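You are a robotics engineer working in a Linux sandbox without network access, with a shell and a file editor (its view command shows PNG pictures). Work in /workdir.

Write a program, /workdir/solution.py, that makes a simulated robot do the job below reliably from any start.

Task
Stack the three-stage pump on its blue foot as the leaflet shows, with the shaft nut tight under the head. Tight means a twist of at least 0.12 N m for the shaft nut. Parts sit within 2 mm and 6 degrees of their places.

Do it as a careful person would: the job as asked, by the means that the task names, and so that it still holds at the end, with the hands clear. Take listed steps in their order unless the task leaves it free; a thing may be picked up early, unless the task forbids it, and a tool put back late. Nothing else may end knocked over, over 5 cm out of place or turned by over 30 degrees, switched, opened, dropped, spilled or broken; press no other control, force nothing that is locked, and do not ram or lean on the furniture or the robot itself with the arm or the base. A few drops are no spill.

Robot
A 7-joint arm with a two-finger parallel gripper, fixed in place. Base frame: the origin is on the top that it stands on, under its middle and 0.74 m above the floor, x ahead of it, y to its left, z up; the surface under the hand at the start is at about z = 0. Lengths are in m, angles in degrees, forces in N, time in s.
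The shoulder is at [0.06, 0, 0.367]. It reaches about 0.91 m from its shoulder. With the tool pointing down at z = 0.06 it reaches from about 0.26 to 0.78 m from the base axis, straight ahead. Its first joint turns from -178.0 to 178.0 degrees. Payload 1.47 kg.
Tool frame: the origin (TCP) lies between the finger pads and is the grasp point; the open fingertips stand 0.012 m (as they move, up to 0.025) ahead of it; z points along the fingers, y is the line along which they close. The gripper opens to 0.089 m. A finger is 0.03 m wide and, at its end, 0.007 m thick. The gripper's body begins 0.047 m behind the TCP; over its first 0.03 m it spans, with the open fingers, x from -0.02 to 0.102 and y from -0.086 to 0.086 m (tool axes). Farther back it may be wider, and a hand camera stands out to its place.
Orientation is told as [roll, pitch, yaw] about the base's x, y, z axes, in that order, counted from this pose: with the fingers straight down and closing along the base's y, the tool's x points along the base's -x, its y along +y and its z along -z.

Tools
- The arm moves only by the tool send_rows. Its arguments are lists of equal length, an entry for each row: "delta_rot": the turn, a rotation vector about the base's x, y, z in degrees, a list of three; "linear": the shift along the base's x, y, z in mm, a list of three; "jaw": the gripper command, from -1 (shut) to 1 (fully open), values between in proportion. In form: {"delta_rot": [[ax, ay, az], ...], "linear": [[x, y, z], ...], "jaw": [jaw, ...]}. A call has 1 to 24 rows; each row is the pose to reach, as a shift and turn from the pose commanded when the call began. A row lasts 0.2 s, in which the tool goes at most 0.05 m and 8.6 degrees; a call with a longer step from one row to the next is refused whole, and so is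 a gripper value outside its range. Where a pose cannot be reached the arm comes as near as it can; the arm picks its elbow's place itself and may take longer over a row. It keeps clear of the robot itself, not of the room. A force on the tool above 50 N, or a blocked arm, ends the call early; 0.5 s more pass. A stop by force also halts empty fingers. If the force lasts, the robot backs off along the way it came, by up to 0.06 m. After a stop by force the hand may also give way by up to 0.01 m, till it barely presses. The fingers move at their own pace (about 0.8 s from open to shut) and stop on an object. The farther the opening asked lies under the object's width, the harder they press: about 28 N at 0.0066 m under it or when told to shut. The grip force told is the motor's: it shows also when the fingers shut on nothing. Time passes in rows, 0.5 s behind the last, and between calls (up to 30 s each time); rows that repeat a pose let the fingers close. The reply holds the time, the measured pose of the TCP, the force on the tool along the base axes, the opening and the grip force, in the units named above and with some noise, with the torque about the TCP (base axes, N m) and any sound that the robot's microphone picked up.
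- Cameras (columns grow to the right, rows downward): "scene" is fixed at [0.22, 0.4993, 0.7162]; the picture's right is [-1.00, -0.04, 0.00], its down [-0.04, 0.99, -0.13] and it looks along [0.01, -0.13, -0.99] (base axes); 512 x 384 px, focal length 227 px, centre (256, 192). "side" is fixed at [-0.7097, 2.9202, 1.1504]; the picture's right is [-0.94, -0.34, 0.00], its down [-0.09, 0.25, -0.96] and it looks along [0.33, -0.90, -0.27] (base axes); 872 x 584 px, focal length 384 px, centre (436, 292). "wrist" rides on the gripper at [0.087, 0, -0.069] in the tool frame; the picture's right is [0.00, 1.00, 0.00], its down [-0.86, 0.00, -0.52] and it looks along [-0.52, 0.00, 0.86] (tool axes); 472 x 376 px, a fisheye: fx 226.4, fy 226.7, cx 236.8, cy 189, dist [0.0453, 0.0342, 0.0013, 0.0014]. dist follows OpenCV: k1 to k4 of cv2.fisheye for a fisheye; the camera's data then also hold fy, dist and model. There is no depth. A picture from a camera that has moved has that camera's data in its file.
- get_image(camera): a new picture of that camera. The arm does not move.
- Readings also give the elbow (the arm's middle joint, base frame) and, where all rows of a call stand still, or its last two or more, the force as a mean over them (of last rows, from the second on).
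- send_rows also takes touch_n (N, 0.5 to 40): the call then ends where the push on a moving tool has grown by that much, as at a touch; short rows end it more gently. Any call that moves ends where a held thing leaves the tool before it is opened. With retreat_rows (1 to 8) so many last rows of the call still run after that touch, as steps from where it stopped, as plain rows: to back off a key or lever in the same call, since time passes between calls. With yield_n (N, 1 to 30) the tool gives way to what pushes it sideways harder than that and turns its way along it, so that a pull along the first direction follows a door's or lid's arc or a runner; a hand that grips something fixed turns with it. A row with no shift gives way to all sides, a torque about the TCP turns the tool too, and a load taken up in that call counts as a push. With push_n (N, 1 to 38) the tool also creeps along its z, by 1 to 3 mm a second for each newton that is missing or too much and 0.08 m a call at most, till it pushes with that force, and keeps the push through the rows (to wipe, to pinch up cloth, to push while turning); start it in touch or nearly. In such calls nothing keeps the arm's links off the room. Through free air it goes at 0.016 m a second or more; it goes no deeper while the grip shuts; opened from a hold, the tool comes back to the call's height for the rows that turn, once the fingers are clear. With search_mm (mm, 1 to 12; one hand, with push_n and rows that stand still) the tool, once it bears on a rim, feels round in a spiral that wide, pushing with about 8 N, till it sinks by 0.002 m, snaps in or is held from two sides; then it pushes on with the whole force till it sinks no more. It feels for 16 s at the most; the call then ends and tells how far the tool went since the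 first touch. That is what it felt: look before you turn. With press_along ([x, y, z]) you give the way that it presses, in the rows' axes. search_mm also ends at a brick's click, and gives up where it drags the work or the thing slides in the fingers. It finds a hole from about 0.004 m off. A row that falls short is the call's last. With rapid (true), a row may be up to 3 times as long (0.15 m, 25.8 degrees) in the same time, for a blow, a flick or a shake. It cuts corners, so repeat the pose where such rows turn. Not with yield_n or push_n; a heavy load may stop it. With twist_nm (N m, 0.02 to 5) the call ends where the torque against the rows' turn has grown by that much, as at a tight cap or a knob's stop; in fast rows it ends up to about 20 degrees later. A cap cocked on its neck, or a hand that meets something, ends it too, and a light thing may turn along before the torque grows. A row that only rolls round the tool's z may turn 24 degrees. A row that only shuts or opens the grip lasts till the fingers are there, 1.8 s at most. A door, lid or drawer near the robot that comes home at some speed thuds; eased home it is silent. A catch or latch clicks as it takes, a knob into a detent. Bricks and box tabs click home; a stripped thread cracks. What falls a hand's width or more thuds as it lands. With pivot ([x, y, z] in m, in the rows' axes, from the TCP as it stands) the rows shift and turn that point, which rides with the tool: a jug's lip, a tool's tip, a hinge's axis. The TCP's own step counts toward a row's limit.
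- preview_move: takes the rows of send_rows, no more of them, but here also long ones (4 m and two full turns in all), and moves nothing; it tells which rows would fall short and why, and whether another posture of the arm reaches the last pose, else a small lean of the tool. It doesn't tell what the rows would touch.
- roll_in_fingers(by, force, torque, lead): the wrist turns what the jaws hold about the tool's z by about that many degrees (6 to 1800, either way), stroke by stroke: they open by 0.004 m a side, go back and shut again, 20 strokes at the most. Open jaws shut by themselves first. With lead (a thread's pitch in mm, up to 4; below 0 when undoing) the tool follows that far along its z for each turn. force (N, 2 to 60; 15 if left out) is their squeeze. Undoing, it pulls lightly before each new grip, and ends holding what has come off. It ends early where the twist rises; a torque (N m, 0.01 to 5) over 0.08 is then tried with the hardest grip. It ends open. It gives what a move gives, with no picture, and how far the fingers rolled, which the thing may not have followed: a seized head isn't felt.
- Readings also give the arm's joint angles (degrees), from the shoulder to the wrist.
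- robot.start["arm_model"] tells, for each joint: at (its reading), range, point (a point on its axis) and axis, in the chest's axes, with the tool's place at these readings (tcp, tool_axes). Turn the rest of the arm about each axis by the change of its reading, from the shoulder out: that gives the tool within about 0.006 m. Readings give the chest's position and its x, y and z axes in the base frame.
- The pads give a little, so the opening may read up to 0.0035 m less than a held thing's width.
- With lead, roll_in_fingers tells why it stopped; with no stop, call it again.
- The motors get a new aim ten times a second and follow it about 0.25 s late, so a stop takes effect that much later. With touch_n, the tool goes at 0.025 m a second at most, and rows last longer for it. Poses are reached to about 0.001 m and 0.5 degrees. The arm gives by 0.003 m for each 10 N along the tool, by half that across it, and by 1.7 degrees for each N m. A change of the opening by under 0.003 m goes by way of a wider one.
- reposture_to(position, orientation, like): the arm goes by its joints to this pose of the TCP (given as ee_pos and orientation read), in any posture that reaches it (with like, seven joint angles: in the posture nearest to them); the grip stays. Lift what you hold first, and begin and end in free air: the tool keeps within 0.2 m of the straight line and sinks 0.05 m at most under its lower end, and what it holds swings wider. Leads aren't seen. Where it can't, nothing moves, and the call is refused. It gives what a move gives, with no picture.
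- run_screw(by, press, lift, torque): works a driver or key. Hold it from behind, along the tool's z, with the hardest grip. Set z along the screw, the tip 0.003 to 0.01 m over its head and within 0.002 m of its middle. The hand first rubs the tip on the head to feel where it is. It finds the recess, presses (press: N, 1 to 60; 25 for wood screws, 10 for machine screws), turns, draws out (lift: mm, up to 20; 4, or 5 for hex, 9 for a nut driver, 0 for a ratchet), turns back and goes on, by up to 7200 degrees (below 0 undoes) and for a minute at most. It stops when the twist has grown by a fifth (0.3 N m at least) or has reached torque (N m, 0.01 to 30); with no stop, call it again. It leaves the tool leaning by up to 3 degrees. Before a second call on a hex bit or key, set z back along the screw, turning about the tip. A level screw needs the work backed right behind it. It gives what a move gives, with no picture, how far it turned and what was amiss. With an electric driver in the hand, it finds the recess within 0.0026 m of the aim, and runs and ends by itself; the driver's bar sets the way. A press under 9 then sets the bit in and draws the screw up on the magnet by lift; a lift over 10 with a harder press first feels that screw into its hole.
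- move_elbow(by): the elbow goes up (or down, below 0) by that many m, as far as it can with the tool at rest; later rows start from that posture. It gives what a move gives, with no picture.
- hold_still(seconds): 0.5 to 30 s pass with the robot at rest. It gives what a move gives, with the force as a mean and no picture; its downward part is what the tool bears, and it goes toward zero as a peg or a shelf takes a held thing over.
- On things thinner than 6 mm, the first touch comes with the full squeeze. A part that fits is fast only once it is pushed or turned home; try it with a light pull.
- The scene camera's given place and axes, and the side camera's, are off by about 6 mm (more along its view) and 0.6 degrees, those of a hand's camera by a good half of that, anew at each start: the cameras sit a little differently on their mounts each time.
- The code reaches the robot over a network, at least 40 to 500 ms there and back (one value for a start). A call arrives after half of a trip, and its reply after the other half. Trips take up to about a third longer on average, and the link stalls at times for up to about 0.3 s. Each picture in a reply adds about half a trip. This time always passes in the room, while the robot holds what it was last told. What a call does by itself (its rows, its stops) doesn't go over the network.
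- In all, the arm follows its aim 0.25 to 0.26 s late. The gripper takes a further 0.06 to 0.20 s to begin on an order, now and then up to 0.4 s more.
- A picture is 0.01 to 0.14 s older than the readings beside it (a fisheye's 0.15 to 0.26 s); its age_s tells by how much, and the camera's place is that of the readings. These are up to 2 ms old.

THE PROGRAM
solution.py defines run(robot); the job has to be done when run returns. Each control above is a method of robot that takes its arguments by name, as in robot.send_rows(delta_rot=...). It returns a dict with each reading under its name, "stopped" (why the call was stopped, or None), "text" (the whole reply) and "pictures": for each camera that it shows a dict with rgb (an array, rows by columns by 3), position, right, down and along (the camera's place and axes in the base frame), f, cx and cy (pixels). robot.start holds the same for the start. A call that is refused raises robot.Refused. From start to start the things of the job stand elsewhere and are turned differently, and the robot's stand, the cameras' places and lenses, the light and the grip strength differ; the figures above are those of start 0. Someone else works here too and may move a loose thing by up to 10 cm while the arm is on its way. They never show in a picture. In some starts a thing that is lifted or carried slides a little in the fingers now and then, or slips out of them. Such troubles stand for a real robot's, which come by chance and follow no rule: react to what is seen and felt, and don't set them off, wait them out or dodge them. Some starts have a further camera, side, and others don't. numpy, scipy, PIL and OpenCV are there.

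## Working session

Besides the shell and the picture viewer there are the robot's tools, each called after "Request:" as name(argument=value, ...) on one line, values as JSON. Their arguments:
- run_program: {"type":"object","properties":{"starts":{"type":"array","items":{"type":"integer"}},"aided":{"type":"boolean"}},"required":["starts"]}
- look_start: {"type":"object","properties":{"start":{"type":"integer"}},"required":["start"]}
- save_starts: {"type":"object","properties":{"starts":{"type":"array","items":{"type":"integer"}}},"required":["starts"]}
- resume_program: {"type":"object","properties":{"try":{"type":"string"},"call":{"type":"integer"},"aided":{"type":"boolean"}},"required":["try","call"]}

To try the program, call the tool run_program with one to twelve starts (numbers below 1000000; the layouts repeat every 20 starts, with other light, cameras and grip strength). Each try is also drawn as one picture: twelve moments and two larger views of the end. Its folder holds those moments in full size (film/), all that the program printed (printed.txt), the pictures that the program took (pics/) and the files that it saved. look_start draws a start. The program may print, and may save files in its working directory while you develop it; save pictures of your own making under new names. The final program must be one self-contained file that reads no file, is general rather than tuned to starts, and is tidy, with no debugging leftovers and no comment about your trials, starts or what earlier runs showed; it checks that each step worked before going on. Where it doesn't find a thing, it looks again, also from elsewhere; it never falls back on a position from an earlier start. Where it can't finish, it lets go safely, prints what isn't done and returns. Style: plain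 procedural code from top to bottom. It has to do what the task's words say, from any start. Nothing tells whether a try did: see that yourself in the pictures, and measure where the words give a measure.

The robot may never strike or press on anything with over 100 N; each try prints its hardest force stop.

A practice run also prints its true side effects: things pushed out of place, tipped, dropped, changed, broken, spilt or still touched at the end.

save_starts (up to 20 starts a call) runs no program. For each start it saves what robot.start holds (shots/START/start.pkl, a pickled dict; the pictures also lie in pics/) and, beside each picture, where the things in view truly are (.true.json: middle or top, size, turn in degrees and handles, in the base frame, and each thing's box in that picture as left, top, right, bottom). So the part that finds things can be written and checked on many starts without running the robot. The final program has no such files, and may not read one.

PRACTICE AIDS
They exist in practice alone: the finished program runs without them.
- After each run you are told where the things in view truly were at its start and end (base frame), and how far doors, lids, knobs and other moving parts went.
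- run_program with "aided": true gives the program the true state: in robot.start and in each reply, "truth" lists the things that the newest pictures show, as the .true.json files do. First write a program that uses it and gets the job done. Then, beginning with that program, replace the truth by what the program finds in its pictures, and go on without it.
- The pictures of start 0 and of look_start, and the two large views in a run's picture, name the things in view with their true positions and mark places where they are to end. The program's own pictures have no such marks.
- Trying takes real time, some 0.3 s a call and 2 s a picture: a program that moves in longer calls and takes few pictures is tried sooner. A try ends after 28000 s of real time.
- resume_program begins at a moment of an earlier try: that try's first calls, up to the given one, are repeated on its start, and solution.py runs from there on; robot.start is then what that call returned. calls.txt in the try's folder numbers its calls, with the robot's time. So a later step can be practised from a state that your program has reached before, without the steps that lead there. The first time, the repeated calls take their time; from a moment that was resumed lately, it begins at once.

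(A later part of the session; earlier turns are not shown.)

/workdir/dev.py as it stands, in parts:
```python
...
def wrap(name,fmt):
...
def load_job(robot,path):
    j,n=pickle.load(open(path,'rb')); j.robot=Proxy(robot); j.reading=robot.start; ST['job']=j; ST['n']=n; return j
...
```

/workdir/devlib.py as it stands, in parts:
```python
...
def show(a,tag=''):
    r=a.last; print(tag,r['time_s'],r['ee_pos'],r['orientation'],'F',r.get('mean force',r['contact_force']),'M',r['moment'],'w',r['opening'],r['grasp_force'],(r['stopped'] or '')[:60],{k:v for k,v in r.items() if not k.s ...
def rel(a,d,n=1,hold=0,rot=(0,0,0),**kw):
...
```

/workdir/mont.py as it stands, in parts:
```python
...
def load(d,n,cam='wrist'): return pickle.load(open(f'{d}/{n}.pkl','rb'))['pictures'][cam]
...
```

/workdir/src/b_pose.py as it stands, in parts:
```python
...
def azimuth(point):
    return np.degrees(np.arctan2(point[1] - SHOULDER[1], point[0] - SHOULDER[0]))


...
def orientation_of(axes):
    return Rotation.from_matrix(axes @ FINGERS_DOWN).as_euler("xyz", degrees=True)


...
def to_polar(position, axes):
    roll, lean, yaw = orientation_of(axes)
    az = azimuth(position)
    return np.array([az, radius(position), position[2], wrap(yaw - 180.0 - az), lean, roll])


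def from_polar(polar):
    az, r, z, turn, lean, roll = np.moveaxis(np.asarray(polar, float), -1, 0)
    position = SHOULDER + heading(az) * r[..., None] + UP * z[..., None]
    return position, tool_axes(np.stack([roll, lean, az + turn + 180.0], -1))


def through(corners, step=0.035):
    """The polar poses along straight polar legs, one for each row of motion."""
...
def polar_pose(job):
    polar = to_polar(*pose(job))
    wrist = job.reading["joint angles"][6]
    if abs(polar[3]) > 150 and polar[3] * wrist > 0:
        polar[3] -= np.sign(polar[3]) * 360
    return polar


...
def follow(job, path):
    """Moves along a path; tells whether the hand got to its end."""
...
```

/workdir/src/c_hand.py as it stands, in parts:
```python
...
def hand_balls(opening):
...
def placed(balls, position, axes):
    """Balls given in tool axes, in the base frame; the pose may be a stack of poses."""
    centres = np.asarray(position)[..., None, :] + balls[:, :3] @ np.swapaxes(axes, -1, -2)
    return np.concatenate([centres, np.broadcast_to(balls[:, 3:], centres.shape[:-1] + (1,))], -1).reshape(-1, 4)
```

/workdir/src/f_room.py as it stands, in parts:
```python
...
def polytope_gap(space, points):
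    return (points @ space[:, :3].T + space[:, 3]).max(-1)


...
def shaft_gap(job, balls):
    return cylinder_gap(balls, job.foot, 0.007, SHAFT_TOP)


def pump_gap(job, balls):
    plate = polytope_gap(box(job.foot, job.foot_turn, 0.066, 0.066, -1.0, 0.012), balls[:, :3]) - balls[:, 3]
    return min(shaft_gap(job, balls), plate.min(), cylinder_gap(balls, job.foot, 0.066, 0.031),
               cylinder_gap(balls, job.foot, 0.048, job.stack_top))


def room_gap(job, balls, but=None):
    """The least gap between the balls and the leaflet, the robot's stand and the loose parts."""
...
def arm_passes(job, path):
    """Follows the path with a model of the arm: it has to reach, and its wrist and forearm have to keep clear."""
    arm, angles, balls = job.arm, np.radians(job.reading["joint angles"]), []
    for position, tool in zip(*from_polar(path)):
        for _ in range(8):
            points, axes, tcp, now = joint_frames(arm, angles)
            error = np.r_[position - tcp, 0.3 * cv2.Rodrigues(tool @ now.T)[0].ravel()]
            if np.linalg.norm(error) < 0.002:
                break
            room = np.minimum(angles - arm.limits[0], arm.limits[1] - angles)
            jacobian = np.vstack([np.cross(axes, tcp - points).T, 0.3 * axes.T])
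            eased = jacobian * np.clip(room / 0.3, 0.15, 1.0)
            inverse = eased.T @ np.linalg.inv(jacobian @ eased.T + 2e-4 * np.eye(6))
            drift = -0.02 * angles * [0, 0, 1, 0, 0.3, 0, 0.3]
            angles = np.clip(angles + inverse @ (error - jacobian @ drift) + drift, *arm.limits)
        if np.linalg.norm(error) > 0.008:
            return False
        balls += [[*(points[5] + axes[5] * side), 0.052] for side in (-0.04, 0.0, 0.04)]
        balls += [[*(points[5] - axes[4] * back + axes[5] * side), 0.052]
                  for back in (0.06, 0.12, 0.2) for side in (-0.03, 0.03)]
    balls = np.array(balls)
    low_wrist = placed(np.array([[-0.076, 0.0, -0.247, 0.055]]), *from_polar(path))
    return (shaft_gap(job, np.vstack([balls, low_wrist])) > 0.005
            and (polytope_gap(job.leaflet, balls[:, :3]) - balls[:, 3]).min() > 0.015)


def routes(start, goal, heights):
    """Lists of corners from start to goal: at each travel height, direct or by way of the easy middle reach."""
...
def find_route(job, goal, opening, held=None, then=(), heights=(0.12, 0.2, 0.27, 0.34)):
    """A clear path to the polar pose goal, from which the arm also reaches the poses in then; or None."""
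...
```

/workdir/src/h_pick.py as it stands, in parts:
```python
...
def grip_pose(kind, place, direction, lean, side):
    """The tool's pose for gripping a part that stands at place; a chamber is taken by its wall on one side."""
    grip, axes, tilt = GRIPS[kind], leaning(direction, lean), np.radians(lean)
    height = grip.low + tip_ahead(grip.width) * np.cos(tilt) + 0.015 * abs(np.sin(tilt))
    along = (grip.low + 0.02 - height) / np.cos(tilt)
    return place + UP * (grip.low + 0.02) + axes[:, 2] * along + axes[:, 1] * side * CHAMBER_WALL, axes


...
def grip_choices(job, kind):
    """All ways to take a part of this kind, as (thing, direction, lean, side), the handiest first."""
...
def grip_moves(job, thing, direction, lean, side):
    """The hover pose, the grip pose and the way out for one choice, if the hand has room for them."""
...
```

Request:
run_program(starts=[0,1,2,3,4,5,6,7], aided=true)

```text
start 0: the program ran to its end; ended at 1277 s after 880 calls; force stops 0; side effects: none; picture: runs/016_start0/film.png
truly, at the start (base frame, m): shaft spacer middle [0.441, 0.343, 0.008], turned -147.0 degrees; stage chamber middle [0.149, 0.392, 0.019], turned -137.0 degrees; stage impeller middle [0.484, 0.272, 0.008], turned 98.0 degrees; shaft spacer middle [0.348, 0.634, 0.008], turned 90.0 degrees; stage chamber middle [0.475, 0.578, 0.019], turned 128.0 degrees; stage impeller middle [0.278, -0.054, 0.008], turned -73.0 degrees; shaft spacer middle [0.404, 0.4, 0.008], turned 31.0 degrees; stage chamber middle [0.31, 0.408, 0.019], turned -153.0 degrees; stage impeller middle [0.457, 0.152, 0.008], turned -159.0 degrees; pump head middle [0.192, 0.127, 0.019], turned 67.0 degrees; shaft nut middle [0.362, -0.077, 0.008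], turned -78.0 degrees
truly, at the end (base frame, m): stage chamber middle [0.33, 0.266, 0.079], turned -170.0 degrees; stage impeller middle [0.484, 0.272, 0.008], turned 98.0 degrees; shaft spacer middle [0.33, 0.265, 0.095], turned 10.0 degrees; stage chamber middle [0.33, 0.266, 0.111], turned 119.0 degrees; stage chamber middle [0.33, 0.265, 0.047], turned -169.0 degrees; pump head middle [0.192, 0.127, 0.019], turned 67.0 degrees; shaft nut middle [0.362, -0.077, 0.008], turned -78.0 degrees
Stopped: the impeller could not be put on. Not put on: impeller, nut, head.
calls 880 previews 36

start 1: the program ran to its end; ended at 765 s after 499 calls; force stops 0; side effects: none; picture: runs/016_start1/film.png
truly, at the start (base frame, m): shaft spacer middle [0.311, -0.272, 0.008], turned -7.0 degrees; stage chamber middle [0.16, -0.548, 0.019], turned 90.0 degrees; stage impeller middle [0.381, -0.376, 0.008], turned 83.0 degrees; shaft spacer middle [0.3, -0.468, 0.008], turned -143.0 degrees; stage chamber middle [0.199, -0.759, 0.019], turned -98.0 degrees; stage impeller middle [0.156, -0.437, 0.008], turned -73.0 degrees; shaft spacer middle [0.362, -0.216, 0.008], turned 111.0 degrees; stage chamber middle [0.339, -0.626, 0.019], turned 106.0 degrees; stage impeller middle [0.331, 0.092, 0.008], turned -92.0 degrees; pump head middle [0.219, 0.03, 0.019], turned 82.0 degrees; shaft nut middle [0.358, -0.502, 0.008], turned -133.0 degrees; leaflet middle [-0.045, -0.458, 0.133], turned 93.0 degrees
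truly, at the end (base frame, m): stage chamber middle [0.27, -0.365, 0.047], turned 109.0 degrees; stage impeller middle [0.27, -0.365, 0.079], turned 91.0 degrees; stage chamber middle [0.27, -0.365, 0.111], turned -79.0 degrees; stage chamber middle [0.271, -0.364, 0.079], turned 111.0 degrees; stage impeller middle [0.27, -0.365, 0.111], turned -150.0 degrees; pump head middle [0.219, 0.03, 0.019], turned 82.0 degrees; shaft nut middle [0.332, -0.513, 0.008], turned -139.0 degrees; leaflet middle [-0.045, -0.458, 0.133], turned 93.0 degrees
Stopped: the nut could not be put on. Not put on: nut, head.
calls 499 previews 51

start 2: the program ran to its end; ended at 760 s after 390 calls; force stops 0; side effects: none; picture: runs/016_start2/film.png
truly, at the start (base frame, m): shaft spacer middle [0.466, 0.015, 0.008], turned 20.0 degrees; stage chamber middle [0.49, 0.115, 0.019], turned -42.0 degrees; stage impeller middle [0.42, -0.275, 0.008], turned -76.0 degrees; shaft spacer middle [0.419, 0.048, 0.008], turned 122.0 degrees; stage chamber middle [0.417, 0.238, 0.019], turned 31.0 degrees; stage impeller middle [0.65, 0.009, 0.008], turned 1.0 degrees; shaft spacer middle [0.609, 0.091, 0.008], turned 30.0 degrees; stage chamber middle [0.284, -0.115, 0.019], turned 161.0 degrees; stage impeller middle [0.715, -0.102, 0.008], turned -149.0 degrees; pump head middle [0.6, -0.427, 0.019], turned 94.0 degrees; shaft nut middle [0.546, -0.261, 0.008], turned -98.0 degrees
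truly, at the end (base frame, m): stage chamber middle [0.541, -0.074, 0.047], turned -67.0 degrees; stage impeller middle [0.541, -0.074, 0.111], turned -46.0 degrees; stage chamber middle [0.542, -0.073, 0.079], turned -10.0 degrees; stage chamber middle [0.541, -0.073, 0.111], turned -161.0 degrees; pump head middle [0.541, -0.074, 0.143], turned 123.0 degrees; shaft nut middle [0.541, -0.074, 0.126], turned -118.0 degrees; leaflet middle [0.728, 0.177, 0.133], turned -47.0 degrees
calls 390 previews 34

start 3: the program ran to its end; ended at 1583 s after 751 calls; force stops 4, the hardest at 50 N; side effects: none; picture: runs/016_start3/film.png
truly, at the start (base frame, m): shaft spacer middle [0.591, 0.16, 0.008], turned -77.0 degrees; stage chamber middle [0.275, 0.346, 0.019], turned -54.0 degrees; stage impeller middle [0.487, 0.141, 0.008], turned -153.0 degrees; shaft spacer middle [0.274, 0.498, 0.008], turned -169.0 degrees; stage chamber middle [0.079, 0.307, 0.019], turned 125.0 degrees; stage impeller middle [0.449, 0.46, 0.008], turned 82.0 degrees; shaft spacer middle [0.727, 0.257, 0.008], turned 118.0 degrees; stage chamber middle [0.306, 0.108, 0.019], turned 109.0 degrees; stage impeller middle [0.65, 0.289, 0.008], turned -90.0 degrees; pump head middle [0.748, 0.436, 0.019], turned 118.0 degrees; shaft nut middle [0.613, 0.216, 0.008], turned 147.0 degrees
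truly, at the end (base frame, m): stage chamber middle [0.435, 0.33, 0.047], turned -72.0 degrees; stage impeller middle [0.477, 0.236, 0.013], turned -132.0 degrees; shaft spacer middle [0.274, 0.498, 0.008], turned -169.0 degrees; stage chamber middle [0.079, 0.307, 0.019], turned 125.0 degrees; stage impeller middle [0.435, 0.33, 0.047], turned 59.0 degrees; shaft spacer middle [0.727, 0.257, 0.008], turned 118.0 degrees; stage chamber middle [0.306, 0.108, 0.019], turned 109.0 degrees; stage impeller middle [0.435, 0.33, 0.063], turned -58.0 degrees; pump head middle [0.748, 0.436, 0.019], turned 118.0 degrees; shaft nut middle [0.613, 0.216, 0.008], turned 147.0 degrees
Stopped: the impeller could not be put on. Not put on: impeller, spacer, chamber, impeller, spacer, chamber, impeller, nut, head.
calls 751 previews 39

start 4: the program ran to its end; ended at 867 s after 560 calls; force stops 0; side effects: none; picture: runs/016_start4/film.png
truly, at the start (base frame, m): shaft spacer middle [0.64, 0.41, 0.008], turned -16.0 degrees; stage chamber middle [0.278, 0.351, 0.019], turned 156.0 degrees; stage impeller middle [0.616, 0.157, 0.008], turned -106.0 degrees; shaft spacer middle [0.179, 0.339, 0.008], turned -120.0 degrees; stage chamber middle [0.065, 0.414, 0.019], turned -17.0 degrees; stage impeller middle [0.547, 0.309, 0.008], turned -85.0 degrees; shaft spacer middle [0.595, 0.432, 0.008], turned -179.0 degrees; stage chamber middle [0.379, 0.114, 0.019], turned 50.0 degrees; stage impeller middle [0.667, 0.273, 0.008], turned -110.0 degrees; pump head middle [0.774, 0.441, 0.019], turned -86.0 degrees; shaft nut middle [0.477, 0.204, 0.008], turned 169.0 degrees
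truly, at the end (base frame, m): stage chamber middle [0.435, 0.33, 0.047], turned 139.0 degrees; stage chamber middle [0.435, 0.331, 0.111], turned -63.0 degrees; stage impeller middle [0.435, 0.33, 0.112], turned -119.0 degrees; stage chamber middle [0.435, 0.331, 0.079], turned 73.0 degrees; pump head middle [0.435, 0.33, 0.143], turned -85.0 degrees; leaflet middle [0.487, 0.595, 0.133], turned 3.0 degrees
calls 560 previews 38

start 5: the program ran to its end; ended at 873 s after 476 calls; force stops 0; side effects: none; picture: runs/016_start5/film.png
truly, at the start (base frame, m): shaft spacer middle [0.553, 0.28, 0.008], turned -36.0 degrees; stage chamber middle [0.238, 0.275, 0.019], turned -155.0 degrees; stage impeller middle [0.486, 0.147, 0.008], turned -106.0 degrees; shaft spacer middle [0.418, 0.463, 0.008], turned -91.0 degrees; stage chamber middle [0.034, 0.303, 0.019], turned 73.0 degrees; stage impeller middle [0.742, 0.397, 0.008], turned 157.0 degrees; shaft spacer middle [0.482, 0.219, 0.008], turned -166.0 degrees; stage chamber middle [0.363, 0.17, 0.019], turned 88.0 degrees; stage impeller middle [0.564, 0.448, 0.008], turned -98.0 degrees; pump head middle [0.779, 0.168, 0.019], turned -85.0 degrees; shaft nut middle [0.346, 0.433, 0.008], turned -147.0 degrees; leaflet middle [0.391, 0.645, 0.133], turned 1.0 degrees
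truly, at the end (base frame, m): stage chamber middle [0.436, 0.33, 0.079], turned -169.0 degrees; stage chamber middle [0.436, 0.331, 0.111], turned -17.0 degrees; stage impeller middle [0.435, 0.33, 0.111], turned 180.0 degrees; stage chamber middle [0.435, 0.33, 0.047], turned 100.0 degrees; pump head middle [0.435, 0.33, 0.143], turned -58.0 degrees; shaft nut middle [0.435, 0.33, 0.126], turned 102.0 degrees; leaflet middle [0.391, 0.645, 0.133], turned 1.0 degrees
calls 476 previews 36

start 6: the program ran to its end; ended at 1049 s after 475 calls; force stops 0; side effects: none; picture: runs/016_start6/film.png
truly, at the start (base frame, m): shaft spacer middle [0.447, 0.138, 0.008], turned 164.0 degrees; stage chamber middle [0.53, 0.085, 0.019], turned 141.0 degrees; stage impeller middle [0.48, -0.347, 0.008], turned -49.0 degrees; shaft spacer middle [0.418, 0.063, 0.008], turned -89.0 degrees; stage chamber middle [0.269, 0.126, 0.019], turned 120.0 degrees; stage impeller middle [0.755, -0.158, 0.008], turned 83.0 degrees; shaft spacer middle [0.653, -0.108, 0.008], turned 176.0 degrees; stage chamber middle [0.383, -0.224, 0.019], turned 108.0 degrees; stage impeller middle [0.579, -0.181, 0.008], turned -27.0 degrees; pump head middle [0.629, -0.299, 0.019], turned 145.0 degrees; shaft nut middle [0.322, 0.01, 0.008], turned 121.0 degrees; leaflet middle [0.692, 0.16, 0.133], turned -47.0 degrees
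truly, at the end (base frame, m): stage chamber middle [0.47, -0.074, 0.047], turned 120.0 degrees; stage chamber middle [0.47, -0.075, 0.079], turned 64.0 degrees; stage impeller middle [0.47, -0.074, 0.111], turned 75.0 degrees; stage chamber middle [0.47, -0.075, 0.111], turned 134.0 degrees; pump head middle [0.47, -0.075, 0.143], turned 157.0 degrees; shaft nut middle [0.47, -0.074, 0.126], turned 59.0 degrees; leaflet middle [0.692, 0.16, 0.133], turned -47.0 degrees
calls 475 previews 43

start 7: the program ran to its end; ended at 705 s after 376 calls; force stops 0; side effects: none; picture: runs/016_start7/film.png
truly, at the start (base frame, m): shaft spacer middle [0.319, -0.732, 0.008], turned -177.0 degrees; stage chamber middle [0.172, -0.64, 0.019], turned 174.0 degrees; stage impeller middle [0.302, -0.109, 0.008], turned -145.0 degrees; shaft spacer middle [0.132, -0.466, 0.008], turned 77.0 degrees; stage chamber middle [0.205, -0.785, 0.019], turned 176.0 degrees; stage impeller middle [0.141, -0.219, 0.008], turned -178.0 degrees; shaft spacer middle [0.273, -0.333, 0.008], turned -11.0 degrees; stage chamber middle [0.338, -0.617, 0.019], turned 85.0 degrees; stage impeller middle [0.422, -0.38, 0.008], turned -59.0 degrees; pump head middle [0.437, -0.115, 0.019], turned -113.0 degrees; shaft nut middle [0.37, -0.273, 0.008], turned -159.0 degrees
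truly, at the end (base frame, m): stage chamber middle [0.27, -0.466, 0.079], turned -171.0 degrees; stage impeller middle [0.27, -0.465, 0.079], turned -150.0 degrees; stage chamber middle [0.27, -0.466, 0.111], turned -171.0 degrees; stage impeller middle [0.27, -0.465, 0.111], turned -92.0 degrees; stage chamber middle [0.27, -0.465, 0.047], turned 83.0 degrees; stage impeller middle [0.27, -0.465, 0.047], turned -90.0 degrees; pump head middle [0.27, -0.467, 0.143], turned -163.0 degrees; shaft nut middle [0.27, -0.465, 0.126], turned -174.0 degrees; leaflet middle [-0.028, -0.449, 0.133], turned 95.0 degrees
calls 376 previews 36
```

```bash
cd /workdir && cat > anom.py <<'E'
import sys,re,glob
W=int(sys.argv[2]) if len(sys.argv)>2 else 150
MAX=int(sys.argv[3]) if len(sys.argv)>3 else 25
for d in sorted(glob.glob(f'runs/{sys.argv[1]}'),key=lambda s:int(s.split('start')[1])):
    L=open(d+'/log.txt').read().split('\n'); out=[]
    for l in L:
        l=re.sub(r' \[\d+\.\ds\]','',l).replace('the held thing left the tool; the commanded pose is now the measured one','LEFT').strip()
        if 'LEFT' in l or 'thud' in l or 'crack' in l or re.search(r'(inspect|check_held|take_down|slide_on|screw_on|tighten) \(False|pick None|set_down|back_off|look_again|plan_\w+ None|logerr|NOTE|force above|blocked|out of',l): out.append(l[:W])
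    print('==',d,len(out),'|',[l.split("['")[1][:3] for l in L if 'fit_part' in l and "['" in l][-1:],open(d+'/printed.txt').read().strip().split('\n')[0][:80])
    for l in out[:MAX]: print('  ',l)
E
python3 anom.py '016_start[0134]' 165 14
```

```text
== runs/016_start0 51 | ['cha'] Stopped: the impeller could not be put on. Not put on: impeller, nut, head.
   #119 t185 pick None
   #209 t330 slide_on (False, [0.055, (44.50706892318047)])
   #214 t342 set_down (None, [])
   #244 t387 pick None
   #359 t565 slide_on (False, [0.087, (44.50706892318047)])
   #364 t577 set_down (None, [])
   #422 t666 slide_on (False, [0.087, (44.50706892318047)])
   #427 t678 set_down (None, [])
   #482 t756 pick None
   #510 t798 plan_grip None
   #541 t835 look_again [('imp', 0.487, 0.273, 21.0), ('imp', 0.283, 0.911, 0.7), ('nut', 0.405, 0.198, 1.9), ('nut', 0.56, 0.499, 1.0), ('nut', 0.364, -0.076, 7.0), ('
   #541 t835 pick None
   #541 t835 plan_grip None
   #568 t869 look_again [('imp', 0.484, 0.274, 26.4), ('hea', 0.197, 0.131, 13.0), ('cha', 0.082, 0.146, 1.9), ('nut', 0.362, -0.075, 15.0), ('nut', 0.275, 0.323, 1.0),
== runs/016_start1 18 | ['imp'] Stopped: the nut could not be put on. Not put on: nut, head.
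   #76 t112 pick None
   #225 t371 pick None
   #309 t495 inspect (False, [176.9, -777.0], None, 'TRUE [199.0, -759.0, 19.0] yaw -98.0 tilt 0', [-80.4, 63.4, -0.1, 75.3, -28.9, 1.6, 29.8])
   #309 t495 pick None
   #367 t579 pick None
   #383 t602 set_down (None, [])
   #387 t607 pick None
   #403 t630 set_down (None, [])
   #407 t635 pick None
   #423 t658 set_down (None, [])
   #427 t663 pick None
   #443 t686 set_down (None, [])
   #447 t690 pick None
   #462 t712 set_down (None, [])
== runs/016_start3 56 | ['cha'] Stopped: the impeller could not be put on. Not put on: impeller, spacer, chamber
   #142 t262 slide_on (False, [0.039, (26.648237446346876)])
   #169 t294 look_again [('imp', 0.649, 0.289, 13.6), ('hea', 0.745, 0.436, 12.0), ('nut', 0.613, 0.216, 14.0), ('spa', 0.726, 0.255, 13.0), ('spa', 0.274, 0.496, 12.0)
   #191 t348 take_down (False, [0.039, (52.573665193927944)])
   #204 t386 take_down (False, [0.039, (52.57840892121791)])
   #217 t423 take_down (False, [0.039, (52.58221034988295)])
   #230 t460 take_down (False, [0.039, (52.58423643887894)])
   #231 t465 slide_on (False, [0.039, (52.573883110584255)])
   #236 t477 set_down (None, [])
   #258 t524 take_down (False, [0.039, (38.100542459022755)])
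   #271 t561 take_down (False, [0.039, (38.10507729348509)])
   #283 t597 take_down (False, [0.039, (38.110479086810436)])
   #294 t633 take_down (False, [0.039, (38.11192117788507)])
   #295 t637 slide_on (False, [0.039, (38.09903129336882)])
   #300 t650 set_down (None, [])
== runs/016_start4 9 | ['hea'] calls 560 previews 38
   #76 t114 check_held (False, (0.2), 'off [-13.2, 0.1, 26.3] centre [434.6, 329.6, 33.9] tiltvec [-0.2, -0.0] flats 47.2 w 0.0338', 'TRUE [434.0, 330.0, 31.0] yaw 167.
   #90 t144 check_held (False, (0.22), 'off [-13.0, 0.2, 26.0] centre [435.2, 330.4, 34.4] tiltvec [-0.2, 0.0] flats 47.5 w 0.0338', 'TRUE [435.0, 330.0, 31.0] yaw 167.
   #213 t351 pick None
   #331 t529 slide_on (False, [0.087, (41.384422306643565)])
   #336 t540 set_down (None, [])
   #404 t638 pick None
   #462 t718 pick None
   #498 row 1: LEFT [] [769.2, 436.5, 94.8] [0.8, 0.1, 0.0] 0.0
   #530 t816 look_again [('hea', 0.771, 0.45, 4.0), ('nut', 0.49, 0.274, 0.9), ('nut', 0.275, 0.566, 1.0), ('nut', 0.275, 0.59, 0.6), ('nut', 0.275, 0.506, 1.0), ('nut'
```

```bash
cd /workdir && sec(){ awk -v a=$2 -v b=$3 '{ if (match($0,/#[0-9]+/)) n=substr($0,RSTART+1,RLENGTH-1)+0; if (n>=a && n<=b) print }' runs/$1/log.txt | sed 's/ \[[0-9.]*s\]//' | cut -c1-${4:-170}; }; declare -f sec > sec.sh; sec 016_start0 112 120; echo; sec 016_start0 165 209 | grep -e check_held -e take_down -e STACK; echo; sec 016_start0 476 510 | grep -v -e settle -e lower| head -8;  echo S1; sec 016_start1 362 388; echo S3; sec 016_start3 118 143
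```

```text
#113 t175 check_held (True, (0.82), 'off [-25.3, 42.9, 40.8] centre [330.0, 265.4, 45.8] tiltvec [-0.5, -0.1] flats 45.5 w 0.0215', 'TRUE [330.0, 265.0, 47.0] yaw -169.0 
#115 t182 slide_on (True, [0.028, (44.50706892318047)])
#115 t182 fit_part (None, ['chamber', 0.028])
#116 t182 plan_grip ('impeller', [479.8, 275.3], 'r', (0.5), 'turn', 0, (40, 0), 8)
#119 t185 inspect (True, [484.1, 272.0], (37.1), 'TRUE [484.0, 272.0, 8.0] yaw 98.0 tilt 0', [84.1, 65.5, -59.8, 139.7, -35.8, -58.5, 67.2])
#119 t185 pick None
#120 t185 plan_grip ('impeller', [455.9, 156.2], 'r', (0.43), 'turn', 0, (40, 0), 8)

#165 t254 take_down (np.True_, [0.055, (44.50706892318047)])
   STACK spacer [-1.4, -0.8, 63.0] tilt 0 yaw 44.0
#168 t256 check_held (True, (0.3), 'off [-16.4, 1.2, 27.8] centre [329.1, 264.5, 63.9] tiltvec [1.4, 1.0] flats 10.4 w 0.034', 'TRUE [329.0, 265.0, 63.0] yaw 44.0 tilt 0'
#172 t264 check_held (True, (0.82), 'off [-18.5, -0.5, 29.9] centre [328.0, 264.8, 150.5] tiltvec [3.1, 1.8] flats 10.4 w 0.021', 'TRUE [328.0, 265.0, 152.0] yaw 45.0 til
#178 t276 take_down (np.True_, [0.055, (44.50706892318047)])
   STACK spacer [-0.4, -0.8, 63.0] tilt 0 yaw 45.0
#181 t279 check_held (True, (0.49), 'off [-21.7, 1.2, 26.9] centre [327.8, 260.8, 61.3] tiltvec [-0.0, -0.6] flats 10.7 w 0.0339', 'TRUE [330.0, 265.0, 63.0] yaw 45.0 til
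#185 t286 check_held (True, (0.88), 'off [-17.9, -0.1, 29.4] centre [329.7, 264.7, 154.6] tiltvec [1.1, 0.3] flats 10.7 w 0.0211', 'TRUE [330.0, 265.0, 155.0] yaw 45.0 ti
#191 t299 take_down (np.True_, [0.055, (44.50706892318047)])
#194 t302 check_held (True, (0.43), 'off [-22.2, 2.1, 27.1] centre [328.8, 261.3, 61.0] tiltvec [-2.4, -0.5] flats 10.7 w 0.0339', 'TRUE [330.0, 265.0, 63.0] yaw 47.0 til
#198 t309 check_held (True, (0.81), 'off [-18.6, -0.6, 27.9] centre [329.4, 264.9, 156.0] tiltvec [0.5, -0.2] flats 10.7 w 0.0213', 'TRUE [330.0, 265.0, 156.0] yaw 48.0 t
#204 t322 take_down (np.True_, [0.055, (44.50706892318047)])
#207 t324 check_held (True, (0.43), 'off [-21.4, 2.0, 25.2] centre [328.8, 260.8, 62.9] tiltvec [-2.8, 0.2] flats 10.7 w 0.0339', 'TRUE [330.0, 265.0, 63.0] yaw 48.0 tilt

#476 t748 check_held (True, (0.95), 'off [-27.0, -1.6, 37.8] centre [330.0, 265.6, 91.8] tiltvec [1.0, -1.9] flats 17.0 w 0.0335', 'TRUE [330.0, 265.0, 95.0] yaw 10.0 til
#478 t752 slide_on (True, [0.087, (44.50706892318047)])
#478 t752 fit_part (None, ['spacer', 0.087])
#479 t752 plan_grip ('chamber', [480.8, 598.3], 'r', (0.73), 'turn', 0, (40, -1), 13)
#482 t756 inspect (True, [473.4, 581.3], None, 'TRUE [475.0, 578.0, 19.0] yaw 128.0 tilt 0', [62.5, 54.5, -8.8, 94.3, -23.1, -9.6, 29.3])
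#482 t756 pick None
#483 t756 plan_grip ('chamber', [473.4, 581.3], 'r', (0.71), 'turn', 0, (40, -1), 1)
#486 t759 inspect (True, [475.4, 578.6], None, 'TRUE [475.0, 578.0, 19.0] yaw 128.0 tilt 0', [63.6, 52.4, -10.3, 98.7, -22.7, -11.2, 29.8])
S1
#363 t573 slide_on (True, [0.10300000000000001, (-54.43830458064393)])
#363 t573 fit_part (None, ['impeller', 0.10300000000000001])
SNAP 9 call 363
#364 t573 plan_grip ('nut', [359.2, -503.7], 'r', (0.59), 'turn', 0, (20, 0), 8)
#367 t579 inspect (True, [358.4, -502.5], (46.7), 'TRUE [358.0, -502.0, 8.0] yaw -133.0 tilt 0', [-22.4, 77.5, -70.8, 88.9, -86.4, -58.7, 125.0])
#367 t579 pick None
#368 t579 plan_grip ('nut', [358.4, -502.5], 'r', (0.58), 'turn', 16, (20, 0), 3)
#371 t582 inspect (True, [358.6, -502.6], (46.1), 'TRUE [358.0, -502.0, 8.0] yaw -133.0 tilt 0', [-27.1, 77.4, -69.2, 87.4, -83.8, -63.8, 105.9])
#373 t585 settle ([0.6, -0.3, -0.1], [0.1, 0.0, 0.0])
#376 t589 settle ([0.0, 0.2, 0.3], [0.1, 0.0, 0.0])
#378 t592 pick off [-7.9, 0.0, 31.2] centre [358.5, -502.3, 58.6] tiltvec [-0.3, -0.7] flats 46.1 w 0.0171
    #381 row 19: TOUCH [] [331.4, -510.5, 32.3] [-0.3, 0.0, 0.6] 0.0171
#381 t598 lower (False, 'for', -4.0, [62.8, -148.3, 0.3])
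#383 t602 set_down (None, [])
#384 t602 plan_grip ('nut', [332.3, -512.1], 'r', (0.58), 'turn', 0, (20, 0), 3)
#387 t607 inspect (True, [333.4, -512.2], (43.2), 'TRUE [333.0, -512.0, 8.0] yaw -136.0 tilt 0', [-24.2, 76.3, -70.5, 92.2, -85.8, -58.5, 122.3])
#387 t607 pick None
#388 t607 plan_grip ('nut', [333.4, -512.2], 'r', (0.58), 'turn', 15, (20, 0), 2)
S3
#118 t219 inspect (True, [448.8, 460.0], (23.5), 'TRUE [449.0, 460.0, 8.0] yaw 82.0 tilt 0', [-0.7, 55.9, 47.9, 113.4, -133.0, 25.1, 97.4])
#120 t222 settle ([-0.0, 0.6, 0.1], [0.1, -0.4, -0.0])
#123 t227 settle ([0.4, 0.3, -0.1], [-0.3, -0.0, -0.0])
#125 t230 pick off [-18.6, 0.0, 32.9] centre [447.7, 459.9, 58.0] tiltvec [0.2, -0.6] flats 23.5 w 0.0214
#126 t230 plan_placing (-15, 7)
#129 t235 check_held (True, (0.69), 'off [-19.0, -0.1, 32.8] centre [435.9, 329.4, 152.9] tiltvec [0.3, -1.6] flats 0.4 w 0.0214', 'TRUE [436.0, 330.0, 153.0] yaw 59.0 ti
#132 t239 settle ([-1.0, -0.0, 0.7], [-0.2, -0.1, -0.3])
#133 t243 lower (True, 'for', 108.0, [0.3, -0.3, 108.3])
#134 t248 lower (True, 'for', 48.0, [-0.1, -0.3, 47.9])
    #135 row 9: TOUCHo [] [428.2, 328.1, 76.2] [0.3, -0.7, 0.0] 0.0214
#135 t250 lower (False, 'for', 36.0, [-0.2, -0.2, 38.8])
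#135 t250 take_down (np.True_, [0.039, (26.65825609376659)])
   STACK impeller [0.4, 0.1, 47.0] tilt 0 yaw 58.0
#138 t254 check_held (True, (0.45), 'off [-18.7, -0.0, 32.3] centre [434.6, 330.0, 47.3] tiltvec [2.2, 2.2] flats 59.8 w 0.0338', 'TRUE [435.0, 330.0, 47.0] yaw 58.0 tilt
    #140 row 13: TOUCH [] [427.8, 327.3, 134.1] [0.3, 0.0, -0.5] 0.0125
#142 t262 check_held (True, (1.08), 'off [-23.1, -1.8, 42.4] centre [435.5, 331.7, 94.6] tiltvec [-0.8, 1.2] flats 0.1 w 0.0125', 'TRUE [435.0, 330.0, 47.0] yaw 60.0 tilt
#142 t262 slide_on (False, [0.039, (26.648237446346876)])
```

```bash
cd /workdir && cat > t_plan.py <<'E'
from lib import *
import sys
class Rob:
    Refused=KeyError
    def preview_move(s,**k): return {}
def loadsnap(p):
    j,n=pickle.load(open(p,'rb')); j.robot=Rob(); return j
def why(j,kind,n=12):
    for c in L.grip_choices(j,kind)[:n]:
        t,d,lean,side=c; m=list(L.grip_moves(j,*c)); s=f"{np.round(t.place[:2],3)} turn {L.wrap(d-L.azimuth(t.place)):.0f} lean {lean} side {side} moves {len(m)}"
        pos,ax=L.grip_pose(kind,t.place,d,lean,side); g=L.to_polar(pos,ax)
        s+=f" wrist {np.linalg.norm(pos-ax[:,2]*0.247-L.SHOULDER-L.UP*0.367):.2f}"
        hand=L.placed(L.hand_balls(L.GRIPS[kind].opening),pos,ax)
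        s+=f" room {L.room_gap(j,hand,t):.3f} pump {L.pump_gap(j,hand):.3f}"
        for hover,grip,way in m[:1]:
            s+=f" arm {L.arm_passes(j,L.through([L.polar_pose(j),hover,grip]))} route {L.find_route(j,hover,L.GRIPS[kind].opening,then=[grip,*way]) is not None}"
        print(s)
if __name__=='__main__':
    j=loadsnap(sys.argv[1]); print(j.reading['joint angles'],j.foot,[(t.kind,np.round(t.place[:2],3).tolist(),round(t.doubt,3)) for t in j.things]); why(j,sys.argv[2],int(sys.argv[3]))
E
python3 t_plan.py runs/016_start1/snap_9.pkl nut 6; grep -c pv runs/016_start1/log.txt; grep pv runs/016_start1/log.txt | tail -3 | cut -c1-170; grep 'pv' runs/016_start0/log.txt | tail -3| cut -c1-170; grep look_again runs/016_start0/log.txt | head -1
```

```text
[3.7, 66.3, -85.6, 154.3, -57.0, -75.9, 73.5] [ 0.27078171 -0.36471051  0.        ] [('nut', [0.359, -0.504], np.float64(0.004)), ('nut', [0.305, -0.254], np.float64(0.008)), ('nut', [0.149, -0.297], np.float64(0.01)), ('nut', [0.215, -0.422], np.float64(0.008)), ('nut', [0.179, -0.421], np.float64(0.009)), ('nut', [0.148, -0.419], np.float64(0.009)), ('nut', [0.194, -0.378], np.float64(0.011)), ('head', [0.222, 0.025], np.float64(0.009)), ('nut', [-0.136, 0.291], np.float64(0.011)), ('spacer', [0.095, 0.187], np.float64(0.015)), ('spacer', [0.035, 0.17], np.float64(0.017)), ('nut', [0.729, -0.589], np.float64(0.018)), ('nut', [0.693, 0.258], np.float64(0.018))]
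[ 0.359 -0.504] turn 0 lean 0 side 0 moves 2 wrist 0.59 room 0.123 pump 0.038 arm False route False
[ 0.359 -0.504] turn 15 lean 0 side 0 moves 2 wrist 0.59 room 0.128 pump 0.031 arm False route False
[ 0.359 -0.504] turn -15 lean 0 side 0 moves 2 wrist 0.59 room 0.115 pump 0.047 arm False route False
[ 0.359 -0.504] turn 30 lean 0 side 0 moves 2 wrist 0.59 room 0.134 pump 0.027 arm False route False
[ 0.359 -0.504] turn -30 lean 0 side 0 moves 2 wrist 0.59 room 0.108 pump 0.056 arm False route False
[ 0.359 -0.504] turn 45 lean 0 side 0 moves 2 wrist 0.59 room 0.128 pump 0.027 arm False route False
3
      pv row 19, 20, 21, 22, 23, 24 (row 19: joint 7 at its end (1 is at the shoulder); short by 0.011 m and 57.0 degrees; another posture 
      pv row 20 (row 20: the arm would meet the robot's body; short by 0.008 m and 0.0 degrees; no clear posture reaches the last pose from
      pv row 22 (row 22: the arm would meet the robot's body; short by 0.009 m and 0.0 degrees; no clear posture reaches the last pose from
#541 t835 look_again [3.2s] [('imp', 0.487, 0.273, 21.0), ('imp', 0.283, 0.911, 0.7), ('nut', 0.405, 0.198, 1.9), ('nut', 0.56, 0.499, 1.0), ('nut', 0.364, -0.076, 7.0), ('cha', -0.147, 0.411, 2.7), ('nut', 0.556, 0.341, 0.5), ('hea', 0.198, 0.131, 9.0), ('cha', 0.072, 0.163, 1.0), ('cha', -0.14, 0.667, 1.0), ('nut', 0.55, 0.197, 1.0), ('nut', 0.55, 0.244, 0.7), ('nut', 0.55, 0.295, 1.0)]
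```

```bash
cd /workdir && cat > tmp/a.py <<'E'
import sys; sys.path.insert(0,'/workdir')
from t_plan import *
np.set_printoptions(precision=3,suppress=True,linewidth=150)
j=loadsnap('runs/016_start1/snap_9.pkl')
c=L.grip_choices(j,'nut')[0]; hover,grip,way=next(L.grip_moves(j,*c))
start=L.polar_pose(j); print(start,hover)
src=open('src/f_room.py').read()
src=src.replace("        if np.linalg.norm(error) > 0.008:\n","        print(np.degrees(angles).round(),round(np.linalg.norm(error),3))\n        if np.linalg.norm(error) > 0.008:\n").replace("    return (shaft_gap(job, np.vstack","    print(shaft_gap(job,balls),shaft_gap(job,low_wrist),(polytope_gap(job.leaflet, balls[:, :3]) - balls[:, 3]).min())\n    return (shaft_gap(job, np.vstack")
exec(src,G)
print(np.degrees(j.arm.limits))
corners=list(L.routes(start,hover,(0.2,)))[0]
print(G['arm_passes'](j,L.through([*corners,grip])))
E
python3 tmp/a.py
```

```text
[-60.291   0.416   0.179   4.391  38.7    -2.4  ] [-59.286   0.586   0.073   0.      0.      0.   ]
[[-175. -116. -175.   -3. -175.  -95. -175.]
 [ 175.  118.  175.  181.  175.  178.  175.]]
[  6.  65. -91. 154. -62. -75.  76.] 0.001
[  3.  63. -91. 142. -74. -69.  87.] 0.0
[ -2.  62. -89. 128. -85. -67. 101.] 0.0
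[ -9.  64. -85. 112. -94. -69. 115.] 0.0
[ -18.   68.  -82.   93. -101.  -74.  128.] 0.0
[ -29.   73.  -80.   69. -105.  -82.  142.] 0.001
[ -56.   82.  -77.   13. -105.  -94.  171.] 0.015
False
```

```bash
cd /workdir && cat > dev_extra.py <<'E'
globals().update({k:G[k] for k in 'pick plan_placing follow check_held settle carrying_pose at_height lower held_pose shift send UP take_view heading let_go pose through polar_pose from_polar orientation_of'.split()})
def RUN(robot):
    j=load_job(robot,'/workdir/runs/016_start1/snap_9.pkl')
    def sh(t): log('EXP',t,j.reading['time_s'],np.round(polar_pose(j),2).tolist(),np.round(j.reading['joint angles']).tolist(),j.reading['elbow'])
    def go(*p): follow(j,through([polar_pose(j),np.array(p,float)])); sh('go')
    def home(az,r,z,lean,like):
        p,A=from_polar([az,r,z,0,lean,0])
        try: j.reading=j.robot.reposture_to(position=p.tolist(),orientation=orientation_of(A).tolist(),like=like); sh('rep')
        except robot.Refused as e: log('EXP refused',e)
    sh('start'); go(-60,0.42,0.25,0,40,0)
    j.reading=j.robot.move_elbow(by=0.3); sh('elbow')
    go(-40,0.45,0.38,0,20,0)
    home(-40,0.45,0.38,0,[-40,0,0,110,0,70,0])
    go(-30,0.5,0.2,0,40,0); go(-20,0.5,0.1,0,40,0); go(-20,0.75,0.1,0,40,0); go(-20,0.8,0.1,0,40,0);go(0,0.35,0.1,0,40,0); go(0,0.5,0.1,30,40,0); go(-20,0.5,0.1,-30,40,0); go(-20,0.5,0.1,90,40,0); go(-20,0.5,0.1,0,40,0)
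    j.reading=j.robot.move_elbow(by=0.3); sh('elbow')
    go(-20,0.5,0.1,0,0,0); go(-20,0.5,0.1,60,0,0); go(-20,0.5,0.1,60,40,0); go(-20,0.5,0.1,0,40,0)
    j.reading=j.robot.move_elbow(by=0.3); sh('elbow')
    go(-20,0.45,0.38,0,20,0)
    home(-20,0.45,0.38,0,[-20,0,0,110,0,70,0])
E
```

```text
(no output)
```

Request:
resume_program(try="016_start1", call=363, aided=true)

```text
start 1: the program ran to its end; ended at 624 s after 21 calls; force stops 0; side effects: none; picture: runs/017_start1/film.png
truly, at the start (base frame, m): shaft spacer middle [0.311, -0.272, 0.008], turned -7.0 degrees; stage chamber middle [0.16, -0.548, 0.019], turned 90.0 degrees; stage impeller middle [0.381, -0.376, 0.008], turned 83.0 degrees; shaft spacer middle [0.3, -0.468, 0.008], turned -143.0 degrees; stage chamber middle [0.199, -0.759, 0.019], turned -98.0 degrees; stage impeller middle [0.156, -0.437, 0.008], turned -73.0 degrees; shaft spacer middle [0.362, -0.216, 0.008], turned 111.0 degrees; stage chamber middle [0.339, -0.626, 0.019], turned 106.0 degrees; stage impeller middle [0.331, 0.092, 0.008], turned -92.0 degrees; pump head middle [0.219, 0.03, 0.019], turned 82.0 degrees; shaft nut middle [0.358, -0.502, 0.008], turned -133.0 degrees; leaflet middle [-0.045, -0.458, 0.133], turned 93.0 degrees
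truly, at the end (base frame, m): stage chamber middle [0.27, -0.365, 0.047], turned 109.0 degrees; stage impeller middle [0.27, -0.365, 0.079], turned 91.0 degrees; stage chamber middle [0.27, -0.365, 0.111], turned -79.0 degrees; stage chamber middle [0.271, -0.364, 0.079], turned 111.0 degrees; stage impeller middle [0.27, -0.365, 0.111], turned -150.0 degrees; pump head middle [0.219, 0.03, 0.019], turned 82.0 degrees; shaft nut middle [0.358, -0.502, 0.008], turned -133.0 degrees
calls 384 previews 0
```

```bash
cd /workdir && grep EXP runs/017*/log.txt | cut -c1-170
```

```text
EXP start 573.0 [-60.31, 0.42, 0.18, 4.41, 38.7, -2.4] [4.0, 66.0, -86.0, 154.0, -57.0, -76.0, 74.0] [0.3323, -0.0349, 0.4841]
EXP go 574.4 [-59.95, 0.42, 0.25, -0.25, 39.9, 0.1] [15.0, 65.0, -104.0, 152.0, -72.0, -69.0, 90.0] [0.3237, 0.0191, 0.4994]
EXP elbow 576.2 [-59.94, 0.42, 0.25, -0.16, 39.8, 0.2] [57.0, 16.0, -133.0, 159.0, -68.0, -22.0, 61.0] [0.1186, 0.0178, 0.6583]
EXP go 578.3 [-40.32, 0.45, 0.38, 0.22, 20.0, -0.1] [25.0, 32.0, -93.0, 102.0, -136.0, -65.0, 142.0] [0.2192, 0.0141, 0.6157]
EXP rep 584.6 [-40.03, 0.45, 0.38, 0.23, -0.1, 0.2] [-36.0, -5.0, -3.0, 114.0, -0.0, 71.0, 0.0] [0.0786, -0.0157, 0.6655]
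EXP go 586.5 [-29.88, 0.5, 0.2, -0.62, 40.1, -0.6] [-35.0, 11.0, 5.0, 152.0, 2.0, -23.0, -2.0] [0.1499, -0.0588, 0.6475]
EXP go 588.0 [-20.25, 0.5, 0.1, 0.55, 39.9, 0.2] [-28.0, 34.0, 8.0, 146.0, 5.0, -40.0, -8.0] [0.248, -0.0881, 0.5855]
EXP go 590.3 [-19.83, 0.75, 0.1, -0.37, 40.1, 0.1] [-18.0, 58.0, -0.0, 88.0, 9.0, -6.0, -8.0] [0.3216, -0.088, 0.4788]
EXP go 591.4 [-20.07, 0.8, 0.1, 0.37, 40.1, 0.1] [-18.0, 67.0, -2.0, 69.0, 9.0, 4.0, -7.0] [0.3322, -0.0896, 0.4333]
EXP go 595.3 [-0.03, 0.35, 0.1, -0.17, 39.9, 0.1] [-13.0, 34.0, 14.0, 171.0, 5.0, -65.0, -8.0] [0.2638, -0.0356, 0.5823]
EXP go 597.0 [0.0, 0.5, 0.1, 30.1, 39.8, 0.0] [-38.0, 38.0, 19.0, 139.0, -48.0, -28.0, -6.0] [0.2446, -0.1197, 0.5685]
EXP go 599.8 [-19.86, 0.5, 0.1, -30.34, 40.0, -0.4] [6.0, 37.0, -6.0, 136.0, 57.0, -32.0, -7.0] [0.2777, 0.0204, 0.5723]
EXP go 603.9 [-20.03, 0.5, 0.1, 90.33, 40.3, 0.2] [-40.0, 66.0, -0.0, 68.0, -139.0, -68.0, 46.0] [0.2831, -0.1859, 0.4374]
EXP go 607.3 [-19.92, 0.5, 0.1, -0.18, 39.7, -0.3] [-20.0, 33.0, -0.0, 146.0, -1.0, -39.0, 1.0] [0.253, -0.0689, 0.5832]
EXP elbow 608.2 [-19.96, 0.5, 0.1, -0.04, 39.8, -0.2] [-20.0, 33.0, -0.0, 146.0, -1.0, -39.0, 1.0] [0.253, -0.0689, 0.5832]
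EXP go 610.2 [-20.0, 0.5, 0.1, -0.2, -0.1, 0.4] [-19.0, 28.0, -1.0, 122.0, 0.0, 31.0, 0.0] [0.2335, -0.058, 0.5987]
EXP go 612.6 [-19.89, 0.5, 0.1, 59.99, 0.1, -0.1] [-31.0, 28.0, 11.0, 121.0, -10.0, 31.0, -53.0] [0.225, -0.0871, 0.5994]
EXP go 614.6 [-20.15, 0.5, 0.1, 60.05, 40.1, -0.1] [-85.0, 46.0, 54.0, 132.0, 20.0, 12.0, -103.0] [0.124, -0.2271, 0.5492]
EXP go 617.0 [-19.96, 0.5, 0.1, 0.16, 39.7, 0.0] [-72.0, 63.0, 64.0, 140.0, 41.0, -57.0, -70.0] [0.1877, -0.2452, 0.4812]
EXP elbow 618.9 [-20.01, 0.5, 0.1, 0.21, 40.0, 0.2] [-26.0, 34.0, 7.0, 146.0, 5.0, -40.0, -6.0] [0.247, -0.0865, 0.5821]
EXP go 622.1 [-20.0, 0.45, 0.38, -0.3, 20.2, -0.4] [-12.0, -20.0, -7.0, 135.0, -3.0, 45.0, 3.0] [0.0105, 0.0034, 0.6573]
EXP rep 624.2 [-20.02, 0.45, 0.38, -0.08, 0.0, 0.2] [-19.0, -5.0, -0.0, 114.0, -0.0, 71.0, 0.0] [0.0818, -0.009, 0.6641]
```

```bash
cd /workdir && . ./sec.sh; grep -n -e LEFT -e thud -e 'force above' -e 'above 50' runs/016_start*/log.txt runs/012*/log.txt | cut -c1-200 | sed 's/the held thing left the tool; the commanded pose is now the measured one/LEFT/'; grep -h 'left the tool' runs/016_start*/log.txt | cut -c1-30,100-200;  grep -e inspect runs/016_start3/log.txt | tail -4 | cut -c1-150; grep -h -e roll_in runs/016_start[24567]/log.txt | sed "s/{'by.*0.2} //; s/'mean force'//; s/'grasp_force': 0.., //" | cut -c1-220
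```

```text
runs/016_start3/log.txt:386:    #516 row 8: LEFT [('heard', 'thud')] [428.3, 325.8, 183.2] [0.3, -0.2, 0.6] 0.0001
runs/016_start5/log.txt:173:    #308 row 11: LEFT [('heard', 'thud')] [231.1, 367.2, 192.8] [0.7, -0.1, -0.1] 0.0
runs/016_start6/log.txt:89:    #176 row 9: LEFT [('heard', 'thud')] [459.8, -70.2, 193.4] [0.0, 0.8, 0.4] 0.0
runs/012_start109/log.txt:66:    #167 stop stopped in row 6: LEFT [('heard', 'thud')] [474.1, 195.1, 185.3] [-0.7, -0.1, -0.6] 0.0
runs/012_start109/log.txt:150:    #355 stop stopped in row 7: LEFT [('heard', 'thud')] [472.9, 199.6, 201.3] [-0.9, 0.3, -0.2] 0.0
    #516 row 8: the held thing 'thud')] [428.3, 325.8, 183.2] [0.3, -0.2, 0.6] 0.0001
    #571 row 16: the held thin, 323.7, 182.8] [-0.2, -0.2, 0.1] 0.0
    #498 row 1: the held thing 436.5, 94.8] [0.8, 0.1, 0.0] 0.0
    #308 row 11: the held thin, 'thud')] [231.1, 367.2, 192.8] [0.7, -0.1, -0.1] 0.0
    #176 row 9: the held thing 'thud')] [459.8, -70.2, 193.4] [0.0, 0.8, 0.4] 0.0
    #425 row 1: the held thing -297.0, 96.3] [0.5, -0.4, 1.5] 0.0
#371 t828 inspect [0.1s] (True, [486.7, 172.3], (36.9), 'TRUE [487.0, 173.0, 8.0] yaw -143.0 tilt 0', [-60.9, 65.2, 64.3, 144.1, -146.6, 43.5, 92.0])
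#439 t1006 inspect [0.1s] (True, [486.2, 173.1], (41.7), 'TRUE [487.0, 174.0, 8.0] yaw -137.0 tilt 0', [-63.4, 69.6, 65.4, 144.9, -146.1, 46.4, 87.4])
#507 t1182 inspect [0.1s] (True, [486.2, 172.8], (40.8), 'TRUE [487.0, 173.0, 8.0] yaw -139.0 tilt 0', [-61.2, 66.1, 64.6, 144.2, -146.4, 44.2, 91.3])
#549 t1251 inspect [0.2s] (True, [650.6, 285.8], (34.8), 'TRUE [650.0, 289.0, 8.0] yaw -90.0 tilt 0', [-39.4, 98.2, 77.0, 107.8, -135.1, 54.3, 57.4])
    #356 roll_in_fingers {'stopped': None, 'ee_pos': [0.5412, -0.074, 0.1507], : [0.0, -0.01, 0.09], 'moment': [0.0, 0.01, 0.0], 'opening': 0.0264, 'fingers rolled': 1100.0, 'strokes': 7}
    #357 roll_in_fingers {'stopped': 'the twist at the wrist rose to the torque asked for', 'ee_pos': [0.5412, -0.074, 0.146], : [0.18, 0.01, -0.02], 'moment': [0.04, 0.0, -0.03], 'opening': 0.0264, 'fingers rolled': 103
    #483 roll_in_fingers {'stopped': 'the grip shut on nothing', 'ee_pos': [0.4323, 0.3272, 0.1566], : [-0.04, -0.13, 0.03], 'moment': [-0.01, 0.01, -0.02], 'opening': 0.0003, 'grasp_force': 22.9, 'fingers rolled': 140.0
    #443 roll_in_fingers {'stopped': None, 'ee_pos': [0.4353, 0.3293, 0.1514], : [-0.01, 0.09, -0.12], 'moment': [0.01, 0.02, 0.01], 'opening': 0.0261, 'fingers rolled': 1030.0, 'strokes': 7}
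    #444 roll_in_fingers {'stopped': None, 'ee_pos': [0.4351, 0.3305, 0.1466], : [-0.01, -0.04, -0.08], 'moment': [0.01, -0.01, 0.02], 'opening': 0.0261, 'fingers rolled': 1080.0, 'strokes': 7}
    #445 roll_in_fingers {'stopped': 'the twist at the wrist rose to the torque asked for', 'ee_pos': [0.4352, 0.33, 0.1463], : [-0.11, -0.11, 0.14], 'moment': [-0.01, -0.01, -0.03], 'opening': 0.0261, 'fingers rolled': 
    #409 roll_in_fingers {'stopped': None, 'ee_pos': [0.4701, -0.0742, 0.1518], : [-0.45, -0.24, -0.17], 'moment': [0.05, 0.01, 0.01], 'opening': 0.0265, 'fingers rolled': 1100.0, 'strokes': 7}
    #410 roll_in_fingers {'stopped': 'the twist at the wrist rose to the torque asked for', 'ee_pos': [0.4703, -0.0743, 0.1471], : [0.12, -0.27, 0.31], 'moment': [-0.04, 0.02, 0.0], 'opening': 0.0265, 'fingers rolled': 1
    #347 roll_in_fingers {'stopped': None, 'ee_pos': [0.2702, -0.4649, 0.1516], : [-0.1, 0.15, 0.06], 'moment': [0.0, 0.0, 0.01], 'opening': 0.0264, 'fingers rolled': 1090.0, 'strokes': 7}
    #348 roll_in_fingers {'stopped': None, 'ee_pos': [0.2704, -0.4651, 0.1473], : [-0.09, 0.05, -0.05], 'moment': [-0.01, 0.02, 0.02], 'opening': 0.0264, 'fingers rolled': 1080.0, 'strokes': 7}
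    #349 roll_in_fingers {'stopped': 'the twist at the wrist rose to the torque asked for', 'ee_pos': [0.2702, -0.4647, 0.1468], : [-0.04, 0.02, 0.05], 'moment': [0.0, 0.0, 0.0], 'opening': 0.0264, 'fingers rolled': 2.0,
```

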